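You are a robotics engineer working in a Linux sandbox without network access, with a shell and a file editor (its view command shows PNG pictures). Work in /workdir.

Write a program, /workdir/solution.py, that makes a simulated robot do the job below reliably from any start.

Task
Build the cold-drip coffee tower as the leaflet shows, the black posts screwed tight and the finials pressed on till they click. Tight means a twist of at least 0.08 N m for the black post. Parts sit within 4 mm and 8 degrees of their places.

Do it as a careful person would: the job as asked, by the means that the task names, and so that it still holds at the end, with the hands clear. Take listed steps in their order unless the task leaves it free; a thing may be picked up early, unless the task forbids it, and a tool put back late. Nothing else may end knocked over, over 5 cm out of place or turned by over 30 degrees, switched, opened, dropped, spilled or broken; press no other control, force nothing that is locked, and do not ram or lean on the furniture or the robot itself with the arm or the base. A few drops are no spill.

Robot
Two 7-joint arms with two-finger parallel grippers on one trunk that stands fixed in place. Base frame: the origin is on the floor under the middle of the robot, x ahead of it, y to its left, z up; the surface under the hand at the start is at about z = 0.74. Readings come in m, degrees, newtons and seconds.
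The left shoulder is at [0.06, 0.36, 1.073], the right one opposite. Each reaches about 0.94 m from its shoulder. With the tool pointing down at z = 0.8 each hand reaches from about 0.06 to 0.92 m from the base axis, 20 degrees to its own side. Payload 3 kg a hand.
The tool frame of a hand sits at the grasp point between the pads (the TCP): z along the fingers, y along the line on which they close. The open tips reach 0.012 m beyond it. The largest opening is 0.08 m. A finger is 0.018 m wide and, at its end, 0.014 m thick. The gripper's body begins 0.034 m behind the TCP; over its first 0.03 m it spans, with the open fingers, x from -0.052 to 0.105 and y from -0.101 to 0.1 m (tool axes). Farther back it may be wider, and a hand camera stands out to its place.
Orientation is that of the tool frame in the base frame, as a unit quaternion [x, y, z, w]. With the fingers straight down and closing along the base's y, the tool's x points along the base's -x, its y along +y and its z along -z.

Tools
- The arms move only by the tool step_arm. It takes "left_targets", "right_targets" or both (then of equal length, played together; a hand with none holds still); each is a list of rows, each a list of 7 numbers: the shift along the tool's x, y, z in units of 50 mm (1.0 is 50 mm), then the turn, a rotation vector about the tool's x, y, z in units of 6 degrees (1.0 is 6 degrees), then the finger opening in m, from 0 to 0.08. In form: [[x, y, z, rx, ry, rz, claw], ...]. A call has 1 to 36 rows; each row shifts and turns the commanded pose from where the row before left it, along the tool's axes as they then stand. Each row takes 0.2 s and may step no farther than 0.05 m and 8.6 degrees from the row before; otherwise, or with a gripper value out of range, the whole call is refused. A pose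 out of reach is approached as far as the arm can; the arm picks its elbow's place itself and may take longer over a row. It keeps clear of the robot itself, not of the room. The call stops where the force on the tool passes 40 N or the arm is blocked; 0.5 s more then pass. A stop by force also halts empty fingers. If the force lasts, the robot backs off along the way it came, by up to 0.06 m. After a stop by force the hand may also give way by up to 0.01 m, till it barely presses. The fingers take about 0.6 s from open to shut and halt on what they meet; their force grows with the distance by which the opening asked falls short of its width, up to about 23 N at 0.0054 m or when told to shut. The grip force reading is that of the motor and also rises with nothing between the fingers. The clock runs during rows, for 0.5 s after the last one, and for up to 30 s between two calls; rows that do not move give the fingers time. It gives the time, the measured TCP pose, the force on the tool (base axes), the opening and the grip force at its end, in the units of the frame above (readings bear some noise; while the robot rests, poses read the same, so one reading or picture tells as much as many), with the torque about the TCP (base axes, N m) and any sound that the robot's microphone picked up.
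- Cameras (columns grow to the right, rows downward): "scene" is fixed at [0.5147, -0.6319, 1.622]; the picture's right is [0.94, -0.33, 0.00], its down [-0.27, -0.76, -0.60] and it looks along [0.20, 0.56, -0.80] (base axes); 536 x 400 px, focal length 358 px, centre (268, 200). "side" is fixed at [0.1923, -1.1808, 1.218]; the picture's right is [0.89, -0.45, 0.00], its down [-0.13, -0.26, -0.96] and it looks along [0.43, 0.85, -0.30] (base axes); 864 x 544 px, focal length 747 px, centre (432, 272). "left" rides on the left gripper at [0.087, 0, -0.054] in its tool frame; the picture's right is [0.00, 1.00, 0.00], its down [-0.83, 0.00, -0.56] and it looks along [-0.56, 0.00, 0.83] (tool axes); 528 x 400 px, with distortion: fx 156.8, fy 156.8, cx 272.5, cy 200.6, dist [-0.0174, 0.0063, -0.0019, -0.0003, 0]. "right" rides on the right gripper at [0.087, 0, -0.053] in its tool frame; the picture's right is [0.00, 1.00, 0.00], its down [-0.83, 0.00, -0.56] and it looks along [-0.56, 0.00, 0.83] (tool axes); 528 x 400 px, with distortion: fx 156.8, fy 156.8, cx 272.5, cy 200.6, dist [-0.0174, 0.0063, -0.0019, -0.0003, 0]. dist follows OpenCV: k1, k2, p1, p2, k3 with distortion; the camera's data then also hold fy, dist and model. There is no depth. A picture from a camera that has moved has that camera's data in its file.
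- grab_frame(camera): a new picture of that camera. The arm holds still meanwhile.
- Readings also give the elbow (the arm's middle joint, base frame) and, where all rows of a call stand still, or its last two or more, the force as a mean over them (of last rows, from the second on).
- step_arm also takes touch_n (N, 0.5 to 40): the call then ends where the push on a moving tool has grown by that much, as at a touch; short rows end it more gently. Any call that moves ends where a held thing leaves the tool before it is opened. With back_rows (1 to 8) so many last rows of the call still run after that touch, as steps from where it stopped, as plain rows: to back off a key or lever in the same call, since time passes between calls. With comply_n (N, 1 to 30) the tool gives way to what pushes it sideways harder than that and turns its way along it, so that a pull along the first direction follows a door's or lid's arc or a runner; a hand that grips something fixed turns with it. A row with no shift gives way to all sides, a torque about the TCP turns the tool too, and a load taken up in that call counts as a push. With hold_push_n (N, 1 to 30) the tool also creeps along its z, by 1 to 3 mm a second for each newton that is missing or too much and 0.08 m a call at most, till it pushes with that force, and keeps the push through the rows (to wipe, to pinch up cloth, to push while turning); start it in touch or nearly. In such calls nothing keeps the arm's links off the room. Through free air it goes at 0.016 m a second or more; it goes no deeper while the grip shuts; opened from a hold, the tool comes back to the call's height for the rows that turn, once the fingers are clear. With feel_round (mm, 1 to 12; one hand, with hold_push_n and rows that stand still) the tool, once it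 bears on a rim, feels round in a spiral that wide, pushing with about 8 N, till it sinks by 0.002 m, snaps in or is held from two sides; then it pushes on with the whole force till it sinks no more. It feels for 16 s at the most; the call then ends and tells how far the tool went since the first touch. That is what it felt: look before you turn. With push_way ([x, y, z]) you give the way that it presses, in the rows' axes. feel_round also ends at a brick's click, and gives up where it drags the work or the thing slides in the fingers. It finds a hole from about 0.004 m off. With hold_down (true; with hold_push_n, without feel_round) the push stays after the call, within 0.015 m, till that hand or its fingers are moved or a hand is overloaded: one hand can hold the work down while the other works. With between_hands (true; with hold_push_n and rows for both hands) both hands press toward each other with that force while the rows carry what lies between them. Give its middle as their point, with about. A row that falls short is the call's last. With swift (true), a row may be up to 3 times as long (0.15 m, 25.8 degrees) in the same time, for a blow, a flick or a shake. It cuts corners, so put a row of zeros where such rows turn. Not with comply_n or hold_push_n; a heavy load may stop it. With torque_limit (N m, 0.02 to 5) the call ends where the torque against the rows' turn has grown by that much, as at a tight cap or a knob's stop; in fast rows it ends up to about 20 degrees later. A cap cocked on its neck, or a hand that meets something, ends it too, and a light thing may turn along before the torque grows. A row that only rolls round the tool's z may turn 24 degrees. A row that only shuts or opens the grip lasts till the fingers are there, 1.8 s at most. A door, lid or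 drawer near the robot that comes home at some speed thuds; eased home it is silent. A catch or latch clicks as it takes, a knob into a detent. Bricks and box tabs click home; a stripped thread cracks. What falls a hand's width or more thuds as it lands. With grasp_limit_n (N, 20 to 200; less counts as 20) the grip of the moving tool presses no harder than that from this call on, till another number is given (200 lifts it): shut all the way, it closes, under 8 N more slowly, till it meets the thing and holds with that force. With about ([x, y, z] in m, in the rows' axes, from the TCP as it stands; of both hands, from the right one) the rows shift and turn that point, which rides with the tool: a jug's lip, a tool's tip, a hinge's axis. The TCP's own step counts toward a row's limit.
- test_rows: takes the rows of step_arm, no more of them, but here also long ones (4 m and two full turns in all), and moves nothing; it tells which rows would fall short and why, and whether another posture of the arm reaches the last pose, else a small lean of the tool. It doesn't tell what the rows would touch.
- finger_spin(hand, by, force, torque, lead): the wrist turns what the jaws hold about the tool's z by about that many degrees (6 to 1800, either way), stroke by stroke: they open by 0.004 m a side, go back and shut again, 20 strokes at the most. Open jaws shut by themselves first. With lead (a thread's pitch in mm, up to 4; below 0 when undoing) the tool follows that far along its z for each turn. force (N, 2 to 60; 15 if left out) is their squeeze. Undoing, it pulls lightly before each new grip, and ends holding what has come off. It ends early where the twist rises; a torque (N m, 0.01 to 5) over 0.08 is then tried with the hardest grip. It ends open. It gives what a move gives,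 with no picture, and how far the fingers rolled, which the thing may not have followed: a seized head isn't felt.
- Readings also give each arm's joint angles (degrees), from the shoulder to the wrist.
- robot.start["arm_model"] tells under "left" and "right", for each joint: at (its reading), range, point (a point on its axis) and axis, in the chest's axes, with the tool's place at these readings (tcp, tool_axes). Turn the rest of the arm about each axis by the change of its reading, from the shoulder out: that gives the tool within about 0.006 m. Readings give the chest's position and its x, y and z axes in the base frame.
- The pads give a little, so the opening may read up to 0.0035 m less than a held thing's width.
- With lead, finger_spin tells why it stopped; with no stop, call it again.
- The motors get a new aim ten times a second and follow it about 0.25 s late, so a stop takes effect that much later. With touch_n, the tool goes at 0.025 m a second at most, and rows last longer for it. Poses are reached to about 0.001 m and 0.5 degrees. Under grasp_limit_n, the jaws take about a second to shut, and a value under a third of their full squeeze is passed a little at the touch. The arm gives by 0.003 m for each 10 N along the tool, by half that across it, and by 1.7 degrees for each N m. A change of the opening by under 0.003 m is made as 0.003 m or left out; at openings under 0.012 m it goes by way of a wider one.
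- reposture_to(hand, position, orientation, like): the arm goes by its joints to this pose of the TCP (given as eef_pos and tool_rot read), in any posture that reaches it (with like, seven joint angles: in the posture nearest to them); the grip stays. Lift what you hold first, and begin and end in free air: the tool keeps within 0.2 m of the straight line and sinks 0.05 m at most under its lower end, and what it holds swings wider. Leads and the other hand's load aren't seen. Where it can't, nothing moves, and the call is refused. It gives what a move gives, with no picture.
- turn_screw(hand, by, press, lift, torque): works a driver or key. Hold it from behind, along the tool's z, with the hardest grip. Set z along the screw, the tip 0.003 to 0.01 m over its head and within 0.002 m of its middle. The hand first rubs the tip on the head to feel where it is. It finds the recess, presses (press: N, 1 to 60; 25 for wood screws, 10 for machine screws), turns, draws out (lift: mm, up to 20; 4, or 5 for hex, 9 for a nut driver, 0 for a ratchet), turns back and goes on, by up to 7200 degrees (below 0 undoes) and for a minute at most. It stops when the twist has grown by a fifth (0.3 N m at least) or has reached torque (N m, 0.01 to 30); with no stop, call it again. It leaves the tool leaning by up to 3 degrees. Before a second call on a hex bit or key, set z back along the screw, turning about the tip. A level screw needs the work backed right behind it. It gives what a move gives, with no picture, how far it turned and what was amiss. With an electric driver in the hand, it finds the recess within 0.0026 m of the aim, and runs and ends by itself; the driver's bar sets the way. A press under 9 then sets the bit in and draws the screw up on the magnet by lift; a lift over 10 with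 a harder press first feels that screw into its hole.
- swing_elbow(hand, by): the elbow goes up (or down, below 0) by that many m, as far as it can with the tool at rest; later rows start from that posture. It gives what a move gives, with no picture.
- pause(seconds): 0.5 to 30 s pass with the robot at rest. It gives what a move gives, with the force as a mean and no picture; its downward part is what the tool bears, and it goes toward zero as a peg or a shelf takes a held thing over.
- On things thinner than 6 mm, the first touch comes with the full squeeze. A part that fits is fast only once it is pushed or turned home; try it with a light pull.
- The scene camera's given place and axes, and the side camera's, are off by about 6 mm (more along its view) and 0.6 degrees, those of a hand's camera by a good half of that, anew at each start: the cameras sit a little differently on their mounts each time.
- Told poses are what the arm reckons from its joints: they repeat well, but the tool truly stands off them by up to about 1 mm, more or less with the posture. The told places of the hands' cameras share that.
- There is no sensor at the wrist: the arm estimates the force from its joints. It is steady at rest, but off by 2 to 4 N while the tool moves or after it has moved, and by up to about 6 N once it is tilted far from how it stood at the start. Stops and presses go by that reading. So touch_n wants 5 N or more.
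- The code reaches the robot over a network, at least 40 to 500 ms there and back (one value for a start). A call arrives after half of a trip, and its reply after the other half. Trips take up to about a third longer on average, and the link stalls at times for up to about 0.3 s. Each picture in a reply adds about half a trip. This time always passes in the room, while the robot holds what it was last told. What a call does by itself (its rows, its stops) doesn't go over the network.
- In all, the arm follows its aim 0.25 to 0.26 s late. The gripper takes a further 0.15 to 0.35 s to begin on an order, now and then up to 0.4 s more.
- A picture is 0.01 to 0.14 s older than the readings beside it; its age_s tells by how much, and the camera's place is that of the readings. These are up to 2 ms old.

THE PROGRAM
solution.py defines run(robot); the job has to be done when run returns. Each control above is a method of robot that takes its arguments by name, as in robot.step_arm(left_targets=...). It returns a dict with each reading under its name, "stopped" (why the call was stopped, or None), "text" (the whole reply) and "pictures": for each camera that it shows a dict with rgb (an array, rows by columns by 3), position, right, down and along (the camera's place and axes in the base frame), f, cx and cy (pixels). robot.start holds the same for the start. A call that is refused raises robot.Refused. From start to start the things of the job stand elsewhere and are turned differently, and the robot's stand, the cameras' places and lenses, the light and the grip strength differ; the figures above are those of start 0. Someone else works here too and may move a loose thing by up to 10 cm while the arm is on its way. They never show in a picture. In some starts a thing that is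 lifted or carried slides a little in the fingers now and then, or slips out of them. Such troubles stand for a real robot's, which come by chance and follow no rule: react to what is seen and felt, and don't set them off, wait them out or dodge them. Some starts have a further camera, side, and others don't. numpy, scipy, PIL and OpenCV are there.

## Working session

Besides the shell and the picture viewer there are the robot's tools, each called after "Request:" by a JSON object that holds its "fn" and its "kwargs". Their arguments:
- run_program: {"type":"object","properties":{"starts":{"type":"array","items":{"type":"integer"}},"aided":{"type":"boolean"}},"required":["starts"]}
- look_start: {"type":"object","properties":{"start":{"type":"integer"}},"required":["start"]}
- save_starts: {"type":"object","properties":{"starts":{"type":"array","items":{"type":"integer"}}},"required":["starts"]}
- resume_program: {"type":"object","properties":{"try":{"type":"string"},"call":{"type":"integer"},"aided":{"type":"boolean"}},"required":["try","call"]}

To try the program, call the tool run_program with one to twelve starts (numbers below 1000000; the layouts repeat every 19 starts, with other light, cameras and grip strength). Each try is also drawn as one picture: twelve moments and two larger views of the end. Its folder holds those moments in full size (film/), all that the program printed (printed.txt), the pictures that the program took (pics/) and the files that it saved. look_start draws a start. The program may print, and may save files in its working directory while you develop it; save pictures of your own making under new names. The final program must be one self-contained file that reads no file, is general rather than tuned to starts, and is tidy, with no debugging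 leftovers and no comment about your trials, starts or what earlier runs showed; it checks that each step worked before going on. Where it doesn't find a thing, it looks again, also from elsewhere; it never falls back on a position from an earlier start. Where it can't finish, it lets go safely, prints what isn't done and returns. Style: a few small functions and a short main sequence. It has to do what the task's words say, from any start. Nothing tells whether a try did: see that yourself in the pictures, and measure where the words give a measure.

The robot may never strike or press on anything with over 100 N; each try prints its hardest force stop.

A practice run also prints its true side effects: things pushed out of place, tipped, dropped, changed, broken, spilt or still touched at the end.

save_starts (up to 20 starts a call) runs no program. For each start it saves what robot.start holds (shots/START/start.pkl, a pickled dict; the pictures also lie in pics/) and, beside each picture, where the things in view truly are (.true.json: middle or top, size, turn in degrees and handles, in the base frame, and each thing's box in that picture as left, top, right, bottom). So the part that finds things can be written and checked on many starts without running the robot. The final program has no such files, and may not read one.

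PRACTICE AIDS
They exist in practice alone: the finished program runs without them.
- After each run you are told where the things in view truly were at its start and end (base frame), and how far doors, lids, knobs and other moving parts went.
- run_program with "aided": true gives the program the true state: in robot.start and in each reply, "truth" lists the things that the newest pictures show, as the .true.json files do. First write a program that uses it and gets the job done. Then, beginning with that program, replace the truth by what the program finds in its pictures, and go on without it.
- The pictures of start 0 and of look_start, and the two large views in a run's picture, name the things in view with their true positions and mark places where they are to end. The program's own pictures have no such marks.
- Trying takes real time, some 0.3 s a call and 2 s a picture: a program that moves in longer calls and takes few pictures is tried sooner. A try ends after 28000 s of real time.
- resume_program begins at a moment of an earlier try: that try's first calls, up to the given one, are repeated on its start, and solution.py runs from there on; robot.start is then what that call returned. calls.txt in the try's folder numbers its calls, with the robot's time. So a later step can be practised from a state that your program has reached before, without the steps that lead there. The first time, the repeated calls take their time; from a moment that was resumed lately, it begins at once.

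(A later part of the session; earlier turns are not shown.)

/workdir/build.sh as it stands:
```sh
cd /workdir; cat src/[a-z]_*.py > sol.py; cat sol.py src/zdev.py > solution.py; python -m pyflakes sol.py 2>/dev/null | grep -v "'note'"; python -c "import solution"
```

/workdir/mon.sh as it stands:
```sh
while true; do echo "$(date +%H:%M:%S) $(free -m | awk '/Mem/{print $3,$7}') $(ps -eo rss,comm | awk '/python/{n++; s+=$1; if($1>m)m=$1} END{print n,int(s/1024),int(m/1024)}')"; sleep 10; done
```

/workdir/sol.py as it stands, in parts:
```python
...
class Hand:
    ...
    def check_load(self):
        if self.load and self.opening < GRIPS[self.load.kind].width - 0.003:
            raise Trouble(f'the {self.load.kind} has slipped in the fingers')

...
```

Request:
{"fn": "run_program", "kwargs": {"starts": [122,126,127,128,129,131,114,115,118,123,124,119], "aided": true}}

```text
start 122: the program ran to its end; ended at 812 s after 265 calls; force stops 0; side effects: dt high1 is still touched; picture: runs/015_start122/film.png
truly, at the start (base frame, m): tower base middle [0.68, -0.048, 0.756], turned -86.0 degrees; three-armed shelf middle [0.57, 0.176, 0.745], turned -84.0 degrees; three-armed shelf middle [0.757, 0.165, 0.745], turned -100.0 degrees; brass post middle [0.705, 0.332, 0.805], turned -107.0 degrees; brass post middle [0.763, 0.315, 0.805], turned -107.0 degrees; brass post middle [0.82, 0.297, 0.805], turned -107.0 degrees; small carafe middle [0.747, -0.206, 0.784], turned 8.0 degrees; grounds cup middle [0.799, -0.462, 0.77], turned 30.0 degrees; ceramic filter middle [0.675, -0.433, 0.765], turned -119.0 degrees; sprinkler plate middle [0.775, -0.339, 0.747], turned -52.0 degrees; water flask middle [0.587, -0.532, 0.788], turned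 -72.0 degrees; flask lid middle [0.563, -0.33, 0.748], turned -96.0 degrees; drip needle middle [0.663, -0.207, 0.813], turned -95.0 degrees; black post middle [0.72, 0.382, 0.816], turned -107.0 degrees; brass finial middle [0.542, -0.026, 0.75], turned -138.0 degrees; black post middle [0.777, 0.364, 0.816], turned -107.0 degrees
truly, at the end (base frame, m): tower base middle [0.681, -0.047, 0.756], turned -85.0 degrees; three-armed shelf middle [0.697, -0.046, 0.869], turned -85.0 degrees; three-armed shelf middle [0.745, 0.124, 0.745], turned -55.0 degrees; brass post middle [0.745, -0.042, 0.927], turned -152.0 degrees; brass post middle [0.66, 0.0, 1.159], turned -111.0 degrees; brass post middle [0.82, 0.297, 0.805], turned -107.0 degrees; small carafe middle [0.682, -0.047, 0.804], turned 2.0 degrees; grounds cup middle [0.681, -0.048, 0.89], turned 66.0 degrees; ceramic filter middle [0.68, -0.049, 0.888], turned -96.0 degrees; sprinkler plate middle [0.681, -0.048, 0.922], turned -28.0 degrees; water flask middle [0.587, -0.532, 0.788], turned -72.0 degrees; flask lid middle [0.563, -0.33, 0.748], turned -96.0 degrees; drip needle middle [0.663, -0.207, 0.813], turned -95.0 degrees; black post middle [0.654, -0.105, 0.824], turned 49.0 degrees; brass finial middle [0.542, -0.026, 0.75], turned -138.0 degrees; black post middle [0.645, 0.005, 0.824], turned -79.0 degrees

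start 126: the program ran to its end; ended at 844 s after 221 calls; force stops 0; side effects: none; picture: runs/015_start126/film.png
truly, at the start (base frame, m): tower base middle [0.667, 0.052, 0.756], turned -85.0 degrees; three-armed shelf middle [0.458, 0.243, 0.745], turned 70.0 degrees; three-armed shelf middle [0.686, 0.246, 0.745], turned -72.0 degrees; brass post middle [0.49, 0.398, 0.805], turned -73.0 degrees; brass post middle [0.547, 0.416, 0.805], turned -73.0 degrees; brass post middle [0.605, 0.433, 0.805], turned -73.0 degrees; small carafe middle [0.733, -0.116, 0.784], turned -41.0 degrees; grounds cup middle [0.704, -0.242, 0.77], turned -178.0 degrees; ceramic filter middle [0.61, -0.29, 0.765], turned 142.0 degrees; sprinkler plate middle [0.434, -0.15, 0.747], turned 80.0 degrees; water flask middle [0.579, -0.379, 0.788], turned -6.0 degrees; flask lid middle [0.519, -0.136, 0.748], turned 2.0 degrees; drip needle middle [0.602, -0.142, 0.813], turned -87.0 degrees; black post middle [0.475, 0.448, 0.816], turned -73.0 degrees; brass finial middle [0.492, -0.282, 0.75], turned -112.0 degrees; black post middle [0.532, 0.466, 0.816], turned -73.0 degrees
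truly, at the end (base frame, m): tower base middle [0.664, 0.05, 0.756], turned -87.0 degrees; three-armed shelf middle [0.458, 0.243, 0.745], turned 70.0 degrees; three-armed shelf middle [0.686, 0.246, 0.745], turned -72.0 degrees; brass post middle [0.49, 0.398, 0.805], turned -73.0 degrees; brass post middle [0.547, 0.416, 0.805], turned -73.0 degrees; brass post middle [0.605, 0.433, 0.805], turned -73.0 degrees; small carafe middle [0.727, -0.038, 0.795], turned -55.0 degrees; grounds cup middle [0.704, -0.242, 0.77], turned -178.0 degrees; ceramic filter middle [0.61, -0.29, 0.765], turned 142.0 degrees; sprinkler plate middle [0.434, -0.15, 0.747], turned 80.0 degrees; water flask middle [0.579, -0.379, 0.788], turned -6.0 degrees; flask lid middle [0.519, -0.136, 0.748], turned 2.0 degrees; drip needle middle [0.602, -0.142, 0.813], turned -87.0 degrees; black post middle [0.728, 0.054, 0.824], turned -81.0 degrees; brass finial middle [0.492, -0.282, 0.75], turned -112.0 degrees; black post middle [0.629, 0.104, 0.824], turned -150.0 degrees

start 127: the program ran to its end; ended at 1189 s after 417 calls; force stops 0; side effects: none; picture: runs/015_start127/film.png
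truly, at the start (base frame, m): tower base middle [0.68, 0.002, 0.756], turned -100.0 degrees; three-armed shelf middle [0.442, 0.109, 0.745], turned 74.0 degrees; three-armed shelf middle [0.739, 0.223, 0.745], turned 131.0 degrees; brass post middle [0.516, 0.407, 0.805], turned -108.0 degrees; brass post middle [0.573, 0.388, 0.805], turned -108.0 degrees; brass post middle [0.63, 0.369, 0.805], turned -108.0 degrees; small carafe middle [0.67, -0.17, 0.784], turned -101.0 degrees; grounds cup middle [0.5, -0.412, 0.77], turned -77.0 degrees; ceramic filter middle [0.509, -0.073, 0.765], turned -44.0 degrees; sprinkler plate middle [0.81, -0.315, 0.747], turned -179.0 degrees; water flask middle [0.518, -0.299, 0.788], turned 163.0 degrees; flask lid middle [0.715, -0.359, 0.748], turned 86.0 degrees; drip needle middle [0.519, -0.183, 0.813], turned -71.0 degrees; black post middle [0.533, 0.456, 0.816], turned -108.0 degrees; brass finial middle [0.604, 0.169, 0.75], turned 20.0 degrees; black post middle [0.59, 0.437, 0.816], turned -108.0 degrees
truly, at the end (base frame, m): tower base middle [0.677, 0.003, 0.756], turned -101.0 degrees; three-armed shelf middle [0.667, -0.009, 0.869], turned 139.0 degrees; three-armed shelf middle [0.667, -0.009, 0.965], turned 140.0 degrees; brass post middle [0.656, 0.063, 0.927], turned -119.0 degrees; brass post middle [0.636, -0.046, 0.927], turned -129.0 degrees; brass post middle [0.74, -0.008, 0.927], turned -119.0 degrees; small carafe middle [0.677, 0.003, 0.804], turned -92.0 degrees; grounds cup middle [0.678, 0.003, 0.89], turned -107.0 degrees; ceramic filter middle [0.677, 0.003, 0.888], turned -65.0 degrees; sprinkler plate middle [0.678, 0.004, 0.922], turned -149.0 degrees; water flask middle [0.679,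 0.004, 1.004], turned -177.0 degrees; flask lid middle [0.678, 0.004, 1.054], turned 115.0 degrees; drip needle middle [0.678, 0.004, 1.017], turned -61.0 degrees; black post middle [0.74, -0.009, 0.824], turned 154.0 degrees; brass finial middle [0.656, 0.064, 0.981], turned -11.0 degrees; black post middle [0.636, -0.046, 0.824], turned -85.0 degrees

start 128: the program ran to its end; ended at 1114 s after 456 calls; force stops 0; side effects: none; picture: runs/015_start128/film.png
truly, at the start (base frame, m): tower base middle [0.656, -0.09, 0.756], turned 102.0 degrees; three-armed shelf middle [0.431, 0.003, 0.745], turned -161.0 degrees; three-armed shelf middle [0.639, 0.116, 0.745], turned -14.0 degrees; brass post middle [0.621, 0.304, 0.805], turned -102.0 degrees; brass post middle [0.68, 0.291, 0.805], turned -102.0 degrees; brass post middle [0.738, 0.279, 0.805], turned -102.0 degrees; small carafe middle [0.433, -0.329, 0.784], turned -7.0 degrees; grounds cup middle [0.716, -0.278, 0.77], turned -76.0 degrees; ceramic filter middle [0.663, -0.484, 0.765], turned 178.0 degrees; sprinkler plate middle [0.435, -0.178, 0.747], turned 75.0 degrees; water flask middle [0.771, -0.484, 0.788], turned 65.0 degrees; flask lid middle [0.548, -0.459, 0.748], turned 163.0 degrees; drip needle middle [0.597, -0.366, 0.813], turned -87.0 degrees; black post middle [0.632, 0.355, 0.816], turned -102.0 degrees; brass finial middle [0.538, -0.289, 0.75], turned 52.0 degrees; black post middle [0.691, 0.342, 0.816], turned -102.0 degrees
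truly, at the end (base frame, m): tower base middle [0.64, -0.08, 0.756], turned 90.0 degrees; three-armed shelf middle [0.649, -0.093, 0.869], turned -150.0 degrees; three-armed shelf middle [0.649, -0.094, 0.965], turned -150.0 degrees; brass post middle [0.673, -0.135, 0.927], turned 10.0 degrees; brass post middle [0.672, -0.024, 0.927], turned -122.0 degrees; brass post middle [0.576, -0.08, 0.927], turned -122.0 degrees; small carafe middle [0.64, -0.079, 0.804], turned 53.0 degrees; grounds cup middle [0.641, -0.079, 0.89], turned -46.0 degrees; ceramic filter middle [0.64, -0.08, 0.888], turned -74.0 degrees; sprinkler plate middle [0.64, -0.08, 0.922], turned 76.0 degrees; water flask middle [0.641, -0.08, 1.004], turned 96.0 degrees; flask lid middle [0.641, -0.079, 1.054], turned 162.0 degrees; drip needle middle [0.642, -0.079, 1.017], turned 159.0 degrees; black post middle [0.672, -0.135, 0.824], turned 110.0 degrees; brass finial middle [0.576, -0.08, 0.981], turned 102.0 degrees; black post middle [0.576, -0.08, 0.824], turned -60.0 degrees

start 129: the program ran to its end; ended at 696 s after 202 calls; force stops 0; side effects: none; picture: runs/015_start129/film.png
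truly, at the start (base frame, m): tower base middle [0.602, -0.107, 0.756], turned 3.0 degrees; three-armed shelf middle [0.525, 0.095, 0.745], turned 35.0 degrees; three-armed shelf middle [0.722, 0.098, 0.745], turned 136.0 degrees; brass post middle [0.626, 0.277, 0.805], turned -78.0 degrees; brass post middle [0.684, 0.289, 0.805], turned -78.0 degrees; brass post middle [0.743, 0.301, 0.805], turned -78.0 degrees; small carafe middle [0.712, -0.374, 0.784], turned -116.0 degrees; grounds cup middle [0.525, -0.436, 0.77], turned 123.0 degrees; ceramic filter middle [0.436, -0.381, 0.765], turned 142.0 degrees; sprinkler plate middle [0.784, -0.17, 0.747], turned 21.0 degrees; water flask middle [0.65, -0.554, 0.788], turned 114.0 degrees; flask lid middle [0.453, -0.152, 0.748], turned -19.0 degrees; drip needle middle [0.561, -0.307, 0.813], turned -52.0 degrees; black post middle [0.615, 0.328, 0.816], turned -78.0 degrees; brass finial middle [0.474, -0.215, 0.75], turned 98.0 degrees; black post middle [0.674, 0.34, 0.816], turned -78.0 degrees
truly, at the end (base frame, m): tower base middle [0.599, -0.107, 0.756], turned 2.0 degrees; three-armed shelf middle [0.599, -0.09, 0.869], turned 2.0 degrees; three-armed shelf middle [0.722, 0.098, 0.745], turned 136.0 degrees; brass post middle [0.626, 0.277, 0.805], turned -78.0 degrees; brass post middle [0.684, 0.289, 0.805], turned -78.0 degrees; brass post middle [0.743, 0.301, 0.805], turned -78.0 degrees; small carafe middle [0.6, -0.107, 0.804], turned -143.0 degrees; grounds cup middle [0.601, -0.107, 0.89], turned 157.0 degrees; ceramic filter middle [0.6, -0.107, 0.888], turned 165.0 degrees; sprinkler plate middle [0.74, -0.105, 0.747], turned -114.0 degrees; water flask middle [0.65, -0.554, 0.788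], turned 114.0 degrees; flask lid middle [0.453, -0.152, 0.748], turned -19.0 degrees; drip needle middle [0.561, -0.307, 0.813], turned -52.0 degrees; black post middle [0.597, -0.043, 0.824], turned -104.0 degrees; brass finial middle [0.474, -0.215, 0.75], turned 98.0 degrees; black post middle [0.545, -0.141, 0.824], turned -102.0 degrees

start 131: the program ran to its end; ended at 155 s after 82 calls; force stops 0; side effects: dt low2 is still touched; picture: runs/015_start131/film.png
truly, at the start (base frame, m): tower base middle [0.644, -0.12, 0.756], turned -171.0 degrees; three-armed shelf middle [0.503, 0.113, 0.745], turned 88.0 degrees; three-armed shelf middle [0.726, 0.109, 0.745], turned -180.0 degrees; brass post middle [0.548, 0.32, 0.805], turned -128.0 degrees; brass post middle [0.595, 0.283, 0.805], turned -128.0 degrees; brass post middle [0.642, 0.246, 0.805], turned -128.0 degrees; small carafe middle [0.73, -0.298, 0.784], turned 87.0 degrees; grounds cup middle [0.692, -0.425, 0.77], turned -56.0 degrees; ceramic filter middle [0.574, -0.309, 0.765], turned -42.0 degrees; sprinkler plate middle [0.488, -0.522, 0.747], turned 37.0 degrees; water flask middle [0.733, -0.529, 0.788], turned -24.0 degrees; flask lid middle [0.617, -0.53, 0.748], turned -4.0 degrees; drip needle middle [0.578, -0.408, 0.813], turned -67.0 degrees; black post middle [0.58, 0.361, 0.816], turned -128.0 degrees; brass finial middle [0.438, -0.288, 0.75], turned 11.0 degrees; black post middle [0.627, 0.324, 0.816], turned -128.0 degrees
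truly, at the end (base frame, m): tower base middle [0.62, -0.102, 0.756], turned 178.0 degrees; three-armed shelf middle [0.503, 0.113, 0.745], turned 88.0 degrees; three-armed shelf middle [0.726, 0.108, 0.745], turned -179.0 degrees; brass post middle [0.548, 0.32, 0.805], turned -128.0 degrees; brass post middle [0.595, 0.283, 0.805], turned -128.0 degrees; brass post middle [0.642, 0.246, 0.805], turned -128.0 degrees; small carafe middle [0.73, -0.298, 0.784], turned 87.0 degrees; grounds cup middle [0.692, -0.425, 0.77], turned -56.0 degrees; ceramic filter middle [0.574, -0.309, 0.765], turned -42.0 degrees; sprinkler plate middle [0.488, -0.522, 0.747], turned 37.0 degrees; water flask middle [0.733, -0.529, 0.788], turned -24.0 degrees; flask lid middle [0.617, -0.53, 0.748], turned -4.0 degrees; drip needle middle [0.578, -0.408, 0.813], turned -67.0 degrees; black post middle [0.58, 0.361, 0.816], turned -128.0 degrees; brass finial middle [0.438, -0.288, 0.75], turned 11.0 degrees; black post middle [0.627, 0.324, 0.816], turned -128.0 degrees

start 114: the program ran to its end; ended at 1344 s after 531 calls; force stops 0; side effects: none; picture: runs/015_start114/film.png
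truly, at the start (base frame, m): tower base middle [0.745, -0.04, 0.756], turned -86.0 degrees; three-armed shelf middle [0.561, 0.147, 0.745], turned 175.0 degrees; three-armed shelf middle [0.799, 0.153, 0.745], turned 72.0 degrees; brass post middle [0.681, 0.35, 0.805], turned -118.0 degrees; brass post middle [0.734, 0.322, 0.805], turned -118.0 degrees; brass post middle [0.787, 0.294, 0.805], turned -118.0 degrees; small carafe middle [0.579, -0.055, 0.784], turned -22.0 degrees; grounds cup middle [0.854, -0.19, 0.77], turned 39.0 degrees; ceramic filter middle [0.691, -0.198, 0.765], turned 110.0 degrees; sprinkler plate middle [0.534, -0.217, 0.747], turned -167.0 degrees; water flask middle [0.787, -0.446, 0.788], turned 136.0 degrees; flask lid middle [0.565, -0.401, 0.748], turned -80.0 degrees; drip needle middle [0.718, -0.328, 0.813], turned -82.0 degrees; black post middle [0.706, 0.396, 0.816], turned -118.0 degrees; brass finial middle [0.783, -0.221, 0.75], turned 131.0 degrees; black post middle [0.758, 0.368, 0.816], turned -118.0 degrees
truly, at the end (base frame, m): tower base middle [0.701, 0.027, 0.756], turned -92.0 degrees; three-armed shelf middle [0.693, 0.014, 0.965], turned 148.0 degrees; three-armed shelf middle [0.694, 0.042, 0.869], turned 28.0 degrees; brass post middle [0.766, 0.025, 0.927], turned -110.0 degrees; brass post middle [0.671, 0.084, 0.927], turned -111.0 degrees; brass post middle [0.667, -0.027, 0.927], turned -71.0 degrees; small carafe middle [0.701, 0.027, 0.804], turned -51.0 degrees; grounds cup middle [0.702, 0.028, 0.89], turned -144.0 degrees; ceramic filter middle [0.702, 0.028, 0.888], turned 128.0 degrees; sprinkler plate middle [0.703, 0.028, 0.922], turned -160.0 degrees; water flask middle [0.702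, 0.028, 1.004], turned 174.0 degrees; flask lid middle [0.702, 0.029, 1.054], turned -50.0 degrees; drip needle middle [0.701, 0.029, 1.017], turned -35.0 degrees; black post middle [0.668, -0.027, 0.824], turned -170.0 degrees; brass finial middle [0.667, -0.027, 0.981], turned 137.0 degrees; black post middle [0.671, 0.084, 0.824], turned -153.0 degrees

start 115: the program ran to its end; ended at 1177 s after 445 calls; force stops 0; side effects: none; picture: runs/015_start115/film.png
truly, at the start (base frame, m): tower base middle [0.759, -0.126, 0.756], turned 29.0 degrees; three-armed shelf middle [0.644, 0.113, 0.745], turned 74.0 degrees; three-armed shelf middle [0.828, 0.078, 0.745], turned 86.0 degrees; brass post middle [0.766, 0.255, 0.805], turned -99.0 degrees; brass post middle [0.825, 0.246, 0.805], turned -99.0 degrees; brass post middle [0.884, 0.237, 0.805], turned -99.0 degrees; small carafe middle [0.579, -0.077, 0.784], turned 75.0 degrees; grounds cup middle [0.674, -0.459, 0.77], turned -27.0 degrees; ceramic filter middle [0.553, -0.285, 0.765], turned -123.0 degrees; sprinkler plate middle [0.892, -0.487, 0.747], turned -96.0 degrees; water flask middle [0.843, -0.313, 0.788], turned 149.0 degrees; flask lid middle [0.564, -0.389, 0.748], turned 28.0 degrees; drip needle middle [0.695, -0.342, 0.813], turned -84.0 degrees; black post middle [0.773, 0.307, 0.816], turned -99.0 degrees; brass finial middle [0.733, -0.278, 0.75], turned -83.0 degrees; black post middle [0.833, 0.298, 0.816], turned -99.0 degrees
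truly, at the end (base frame, m): tower base middle [0.661, -0.059, 0.756], turned 50.0 degrees; three-armed shelf middle [0.649, -0.048, 0.869], turned 50.0 degrees; three-armed shelf middle [0.658, -0.074, 0.965], turned 170.0 degrees; brass post middle [0.721, -0.037, 0.927], turned -119.0 degrees; brass post middle [0.612, -0.018, 0.927], turned -119.0 degrees; brass post middle [0.65, -0.121, 0.927], turned -78.0 degrees; small carafe middle [0.661, -0.058, 0.804], turned 64.0 degrees; grounds cup middle [0.661, -0.058, 0.89], turned 19.0 degrees; ceramic filter middle [0.661, -0.058, 0.888], turned -103.0 degrees; sprinkler plate middle [0.661, -0.058, 0.922], turned 124.0 degrees; water flask middle [0.66, -0.058, 1.004], turned 180.0 degrees; flask lid middle [0.661, -0.059, 1.054], turned 58.0 degrees; drip needle middle [0.66, -0.059, 1.017], turned -54.0 degrees; black post middle [0.612, -0.017, 0.824], turned -80.0 degrees; brass finial middle [0.612, -0.018, 0.981], turned -63.0 degrees; black post middle [0.721, -0.037, 0.824], turned -78.0 degrees

start 118: the program ran to its end; ended at 1871 s after 675 calls; force stops 0; side effects: none; picture: runs/015_start118/film.png
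truly, at the start (base frame, m): tower base middle [0.729, -0.042, 0.756], turned -102.0 degrees; three-armed shelf middle [0.522, -0.007, 0.745], turned -164.0 degrees; three-armed shelf middle [0.739, 0.161, 0.745], turned 65.0 degrees; brass post middle [0.566, 0.305, 0.805], turned -62.0 degrees; brass post middle [0.619, 0.334, 0.805], turned -62.0 degrees; brass post middle [0.672, 0.362, 0.805], turned -62.0 degrees; small carafe middle [0.799, -0.205, 0.784], turned -167.0 degrees; grounds cup middle [0.804, -0.371, 0.77], turned -47.0 degrees; ceramic filter middle [0.504, -0.159, 0.765], turned 90.0 degrees; sprinkler plate middle [0.467, -0.415, 0.747], turned 35.0 degrees; water flask middle [0.603, -0.2, 0.788], turned 94.0 degrees; flask lid middle [0.623, -0.398, 0.748], turned 95.0 degrees; drip needle middle [0.667, -0.308, 0.813], turned -79.0 degrees; black post middle [0.542, 0.351, 0.816], turned -62.0 degrees; brass finial middle [0.495, -0.276, 0.75], turned -97.0 degrees; black post middle [0.595, 0.379, 0.816], turned -62.0 degrees
truly, at the end (base frame, m): tower base middle [0.693, -0.004, 0.756], turned -89.0 degrees; three-armed shelf middle [0.685, -0.017, 0.965], turned 150.0 degrees; three-armed shelf middle [0.685, 0.011, 0.869], turned 31.0 degrees; brass post middle [0.757, -0.003, 0.927], turned -101.0 degrees; brass post middle [0.66, 0.052, 0.927], turned -122.0 degrees; brass post middle [0.661, -0.06, 0.927], turned 29.0 degrees; small carafe middle [0.693, -0.004, 0.804], turned -155.0 degrees; grounds cup middle [0.694, -0.003, 0.89], turned -16.0 degrees; ceramic filter middle [0.692, -0.003, 0.888], turned -179.0 degrees; sprinkler plate middle [0.693, -0.003, 0.922], turned 75.0 degrees; water flask middle [0.693,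 -0.003, 1.004], turned 83.0 degrees; flask lid middle [0.694, -0.004, 1.054], turned 96.0 degrees; drip needle middle [0.694, -0.004, 1.017], turned 27.0 degrees; black post middle [0.757, -0.003, 0.824], turned -80.0 degrees; brass finial middle [0.66, 0.052, 0.981], turned -74.0 degrees; black post middle [0.66, 0.052, 0.824], turned -82.0 degrees

start 123: the program ran to its end; ended at 127 s after 68 calls; force stops 0; side effects: dt low0 is still touched; picture: runs/015_start123/film.png
truly, at the start (base frame, m): tower base middle [0.63, -0.099, 0.756], turned -95.0 degrees; three-armed shelf middle [0.483, 0.106, 0.745], turned -123.0 degrees; three-armed shelf middle [0.689, 0.148, 0.745], turned -164.0 degrees; brass post middle [0.585, 0.274, 0.805], turned -70.0 degrees; brass post middle [0.642, 0.294, 0.805], turned -70.0 degrees; brass post middle [0.698, 0.315, 0.805], turned -70.0 degrees; small carafe middle [0.718, -0.262, 0.784], turned -169.0 degrees; grounds cup middle [0.618, -0.485, 0.77], turned 171.0 degrees; ceramic filter middle [0.773, -0.143, 0.765], turned -68.0 degrees; sprinkler plate middle [0.467, -0.066, 0.747], turned 31.0 degrees; water flask middle [0.502, -0.592, 0.788], turned 26.0 degrees; flask lid middle [0.815, -0.359, 0.748], turned 81.0 degrees; drip needle middle [0.523, -0.35, 0.813], turned -103.0 degrees; black post middle [0.567, 0.323, 0.816], turned -70.0 degrees; brass finial middle [0.636, -0.236, 0.75], turned -72.0 degrees; black post middle [0.624, 0.343, 0.816], turned -70.0 degrees
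truly, at the end (base frame, m): tower base middle [0.63, -0.099, 0.756], turned -95.0 degrees; three-armed shelf middle [0.483, 0.106, 0.745], turned -123.0 degrees; three-armed shelf middle [0.689, 0.148, 0.745], turned -164.0 degrees; brass post middle [0.585, 0.274, 0.805], turned -70.0 degrees; brass post middle [0.642, 0.294, 0.805], turned -70.0 degrees; brass post middle [0.698, 0.315, 0.805], turned -70.0 degrees; small carafe middle [0.718, -0.262, 0.784], turned -169.0 degrees; grounds cup middle [0.618, -0.485, 0.77], turned 171.0 degrees; ceramic filter middle [0.773, -0.143, 0.765], turned -68.0 degrees; sprinkler plate middle [0.467, -0.066, 0.747], turned 31.0 degrees; water flask middle [0.502, -0.592, 0.788], turned 26.0 degrees; flask lid middle [0.815, -0.359, 0.748], turned 81.0 degrees; drip needle middle [0.523, -0.35, 0.813], turned -103.0 degrees; black post middle [0.55, 0.297, 1.061], turned -75.0 degrees; brass finial middle [0.636, -0.236, 0.75], turned -72.0 degrees; black post middle [0.624, 0.343, 0.816], turned -70.0 degrees

start 124: the program ran to its end; ended at 1489 s after 580 calls; force stops 0; side effects: none; picture: runs/015_start124/film.png
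truly, at the start (base frame, m): tower base middle [0.75, -0.046, 0.756], turned -85.0 degrees; three-armed shelf middle [0.654, 0.177, 0.745], turned 111.0 degrees; three-armed shelf middle [0.833, 0.164, 0.745], turned -15.0 degrees; brass post middle [0.669, 0.312, 0.805], turned -58.0 degrees; brass post middle [0.72, 0.344, 0.805], turned -58.0 degrees; brass post middle [0.77, 0.377, 0.805], turned -58.0 degrees; small carafe middle [0.589, -0.099, 0.784], turned 112.0 degrees; grounds cup middle [0.906, -0.374, 0.77], turned -132.0 degrees; ceramic filter middle [0.891, -0.033, 0.765], turned 138.0 degrees; sprinkler plate middle [0.859, -0.254, 0.747], turned -120.0 degrees; water flask middle [0.748, -0.546, 0.788], turned 168.0 degrees; flask lid middle [0.644, -0.306, 0.748], turned 180.0 degrees; drip needle middle [0.637, -0.199, 0.813], turned -109.0 degrees; black post middle [0.641, 0.356, 0.816], turned -58.0 degrees; brass finial middle [0.682, -0.43, 0.75], turned 86.0 degrees; black post middle [0.692, 0.388, 0.816], turned -58.0 degrees
truly, at the end (base frame, m): tower base middle [0.691, 0.013, 0.756], turned -83.0 degrees; three-armed shelf middle [0.685, -0.002, 0.965], turned 157.0 degrees; three-armed shelf middle [0.707, 0.015, 0.869], turned -84.0 degrees; brass post middle [0.754, 0.021, 0.927], turned -111.0 degrees; brass post middle [0.653, 0.065, 0.927], turned -110.0 degrees; brass post middle [0.666, -0.045, 0.927], turned 170.0 degrees; small carafe middle [0.691, 0.014, 0.804], turned 87.0 degrees; grounds cup middle [0.69, 0.013, 0.89], turned 175.0 degrees; ceramic filter middle [0.691, 0.014, 0.888], turned -90.0 degrees; sprinkler plate middle [0.69, 0.013, 0.922], turned 117.0 degrees; water flask middle [0.691, 0.014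, 1.004], turned -145.0 degrees; flask lid middle [0.691, 0.012, 1.054], turned -115.0 degrees; drip needle middle [0.692, 0.012, 1.017], turned 9.0 degrees; black post middle [0.754, 0.021, 0.824], turned -80.0 degrees; brass finial middle [0.652, 0.065, 0.981], turned 150.0 degrees; black post middle [0.652, 0.065, 0.824], turned -78.0 degrees

start 119: the program ran to its end; ended at 1322 s after 413 calls; force stops 0; side effects: none; picture: runs/015_start119/film.png
truly, at the start (base frame, m): tower base middle [0.681, -0.071, 0.756], turned -91.0 degrees; three-armed shelf middle [0.467, 0.165, 0.745], turned 75.0 degrees; three-armed shelf middle [0.751, 0.11, 0.745], turned -95.0 degrees; brass post middle [0.635, 0.232, 0.805], turned -63.0 degrees; brass post middle [0.688, 0.259, 0.805], turned -63.0 degrees; brass post middle [0.742, 0.287, 0.805], turned -63.0 degrees; small carafe middle [0.788, -0.246, 0.784], turned 6.0 degrees; grounds cup middle [0.484, -0.499, 0.77], turned -88.0 degrees; ceramic filter middle [0.502, -0.013, 0.765], turned -50.0 degrees; sprinkler plate middle [0.543, -0.201, 0.747], turned 86.0 degrees; water flask middle [0.713, -0.614, 0.788], turned -175.0 degrees; flask lid middle [0.894, -0.419, 0.748], turned -16.0 degrees; drip needle middle [0.675, -0.355, 0.813], turned -106.0 degrees; black post middle [0.611, 0.278, 0.816], turned -63.0 degrees; brass finial middle [0.442, -0.206, 0.75], turned -102.0 degrees; black post middle [0.664, 0.306, 0.816], turned -63.0 degrees
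truly, at the end (base frame, m): tower base middle [0.656, -0.049, 0.756], turned -85.0 degrees; three-armed shelf middle [0.467, 0.165, 0.745], turned 75.0 degrees; three-armed shelf middle [0.673, -0.047, 0.869], turned -85.0 degrees; brass post middle [0.635, 0.232, 0.805], turned -63.0 degrees; brass post middle [0.688, 0.259, 0.805], turned -63.0 degrees; brass post middle [0.742, 0.287, 0.805], turned -63.0 degrees; small carafe middle [0.656, -0.048, 0.804], turned 12.0 degrees; grounds cup middle [0.657, -0.047, 0.89], turned -49.0 degrees; ceramic filter middle [0.658, -0.046, 0.888], turned -40.0 degrees; sprinkler plate middle [0.543, -0.201, 0.747], turned 86.0 degrees; water flask middle [0.713, -0.614, 0.788], turned -175.0 degrees; flask lid middle [0.894, -0.419, 0.748], turned -16.0 degrees; drip needle middle [0.675, -0.355, 0.813], turned -106.0 degrees; black post middle [0.72, -0.043, 0.824], turned -103.0 degrees; brass finial middle [0.442, -0.206, 0.75], turned -102.0 degrees; black post middle [0.63, -0.107, 0.824], turned -17.0 degrees
```

```bash
cd /workdir; for d in runs/015_*; do echo "== $d"; grep -E "^(DROP|Trying|Stopped|The hands|FAILED|Traceback)" $d/log.txt | cut -c1-120 | uniq -c | tr '\n' '|' | sed 's/  */ /g; s/Trying again: the/T/g; s/ has slipped in the fingers/ slip/g'; echo; done
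```

```text
== runs/015_start114
 1 T carafe slip.| 1 DROP carafe row 2 of 11 at [578.3 -9.2 865.7] height 36| 1 T carafe slip.| 2 T finial slip.| 1 DROP lid row 10 of 21 at [ 636.3 -187.8 817.5] height 59| 1 T lid slip.| 1 DROP needle row 2 of 26 at [ 735.7 -286.8 901.9] height 42| 1 T needle slip.|
== runs/015_start115
 1 DROP cup row 5 of 21 at [ 756.4 -363.1 858.4] height 66| 1 T cup slip.| 1 DROP finial row 4 of 26 at [ 729.4 -498.9 785.5] height 29| 1 T finial slip.| 1 DROP flask row 1 of 11 at [ 822.2 -334.6 860.3] height 26| 1 T flask slip.|
== runs/015_start118
 1 DROP carafe row 6 of 11 at [733.5 -86.4 898.8] height 68| 1 T carafe slip.| 1 T carafe has to be looked at anew.| 1 DROP shelf row 2 of 9 at [742.7 138.7 861. ] height 107| 1 T shelf slip.| 1 T shelf does not go into its place.| 1 DROP filter row 3 of 13 at [ 554.6 -105.8 835.6] height 45| 1 T filter slip.| 1 T brass post has not come between the fingers.| 1 T finial is not where it was.| 1 T flask slip.| 2 T needle slip.|
== runs/015_start119
 1 DROP black post row 5 of 18 at [604.2 170.1 880.9] height 42| 2 T black post slip.| 1 DROP cup row 3 of 22 at [ 512.4 -426.1 822.3] height 30| 1 T cup slip.| 1 T filter slip.| 1 Stopped: the filter is not to be found. Not done: filter, sprinkler, brass post, brass post, brass post, shelf, finial, |
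== runs/015_start122
 1 T carafe is not where it was.| 1 DROP filter row 9 of 20 at [ 748.4 -253.9 838.8] height 48| 1 T filter slip.| 1 DROP brass post row 4 of 18 at [700.9 231.7 862.4] height 42| 9 T brass post slip.| 1 Stopped: the same step keeps going wrong. Not done: brass post, brass post, shelf, finial, finial, finial, flask, lid, n| 1 The hands are not clear: the brass post slip.|
== runs/015_start123
 1 DROP black post row 1 of 18 at [552. 296. 882.9] height 42| 8 T black post slip.| 1 Stopped: the same step keeps going wrong. Not done: black post, black post, black post, carafe, shelf, cup, filter, spri| 1 The hands are not clear: the black post slip.|
== runs/015_start124
 1 DROP filter row 9 of 38 at [ 845.5 -113.4 827.5] height 37| 1 T filter slip.| 1 T carafe is not where it was.| 1 DROP carafe row 5 of 13 at [580.9 -31.6 865.7] height 35| 1 T carafe slip.| 1 DROP shelf row 1 of 11 at [790.6 146.9 793.2] height 39| 1 T shelf slip.| 1 T filter slip.| 2 T brass post slip.| 1 T shelf does not go into its place.| 1 T finial slip.|
== runs/015_start126
 1 DROP carafe row 5 of 10 at [712.1 -19.3 899.4] height 69| 1 T carafe slip.| 1 Stopped: the carafe is not to be found. Not done: carafe, shelf, cup, filter, sprinkler, brass post, brass post, brass p|
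== runs/015_start127
 1 DROP cup row 1 of 23 at [ 527.1 -398.5 820.8] height 29| 1 T cup slip.| 1 DROP finial row 1 of 7 at [622.4 149. 955.8] height 200| 1 T finial slip.| 1 DROP flask row 1 of 17 at [ 537.6 -277.2 864.4] height 31| 1 T flask slip.|
== runs/015_start128
 1 DROP filter row 4 of 19 at [ 653.7 -382.4 857. ] height 66| 1 T filter slip.| 1 DROP brass post row 7 of 16 at [667.6 134.8 866.4] height 47| 1 T brass post slip.| 1 DROP needle row 9 of 15 at [ 621.9 -176.1 1072.9] height 213| 1 T needle slip.|
== runs/015_start129
 1 DROP black post row 10 of 18 at [596.3 89.5 882.6] height 43| 1 T black post slip.| 1 DROP sprinkler row 5 of 10 at [ 672.4 -133.5 939.4] height 181| 1 T sprinkler slip.| 1 Stopped: the sprinkler lies upside down. Not done: sprinkler, brass post, brass post, brass post, shelf, finial, finial,|
== runs/015_start131
 1 DROP black post row 6 of 17 at [680.3 134.5 882.8] height 42| 8 T black post slip.| 1 Stopped: the same step keeps going wrong. Not done: black post, black post, black post, carafe, shelf, cup, filter, spri| 1 The hands are not clear: the black post slip.|
```

```bash
cd /workdir && sh build.sh && wc -l src/*.py && ls runs | tail -20; ps aux | grep mon.sh | head
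```

```text
  106 src/a_head.py
  210 src/b_shapes.py
  189 src/c_vision.py
  178 src/d_search.py
  158 src/e_hand.py
  213 src/f_plan.py
  705 src/g_job.py
   37 src/xexp1.py
   45 src/xexp2.py
   18 src/xexp3.py
   70 src/zdev.py
 1929 total
014_start60
014_start62
014_start63
014_start64
014_start67
014_start68
014_start73
014_start75
015_start114
015_start115
015_start118
015_start119
015_start122
015_start123
015_start124
015_start126
015_start127
015_start128
015_start129
015_start131
agent     9632  0.0  0.1   5392  4192 ?        S    Dec26   0:01 sh mon.sh
agent    17070  0.0  0.0   4320  2668 ?        S    01:46   0:00 grep mon.sh
```

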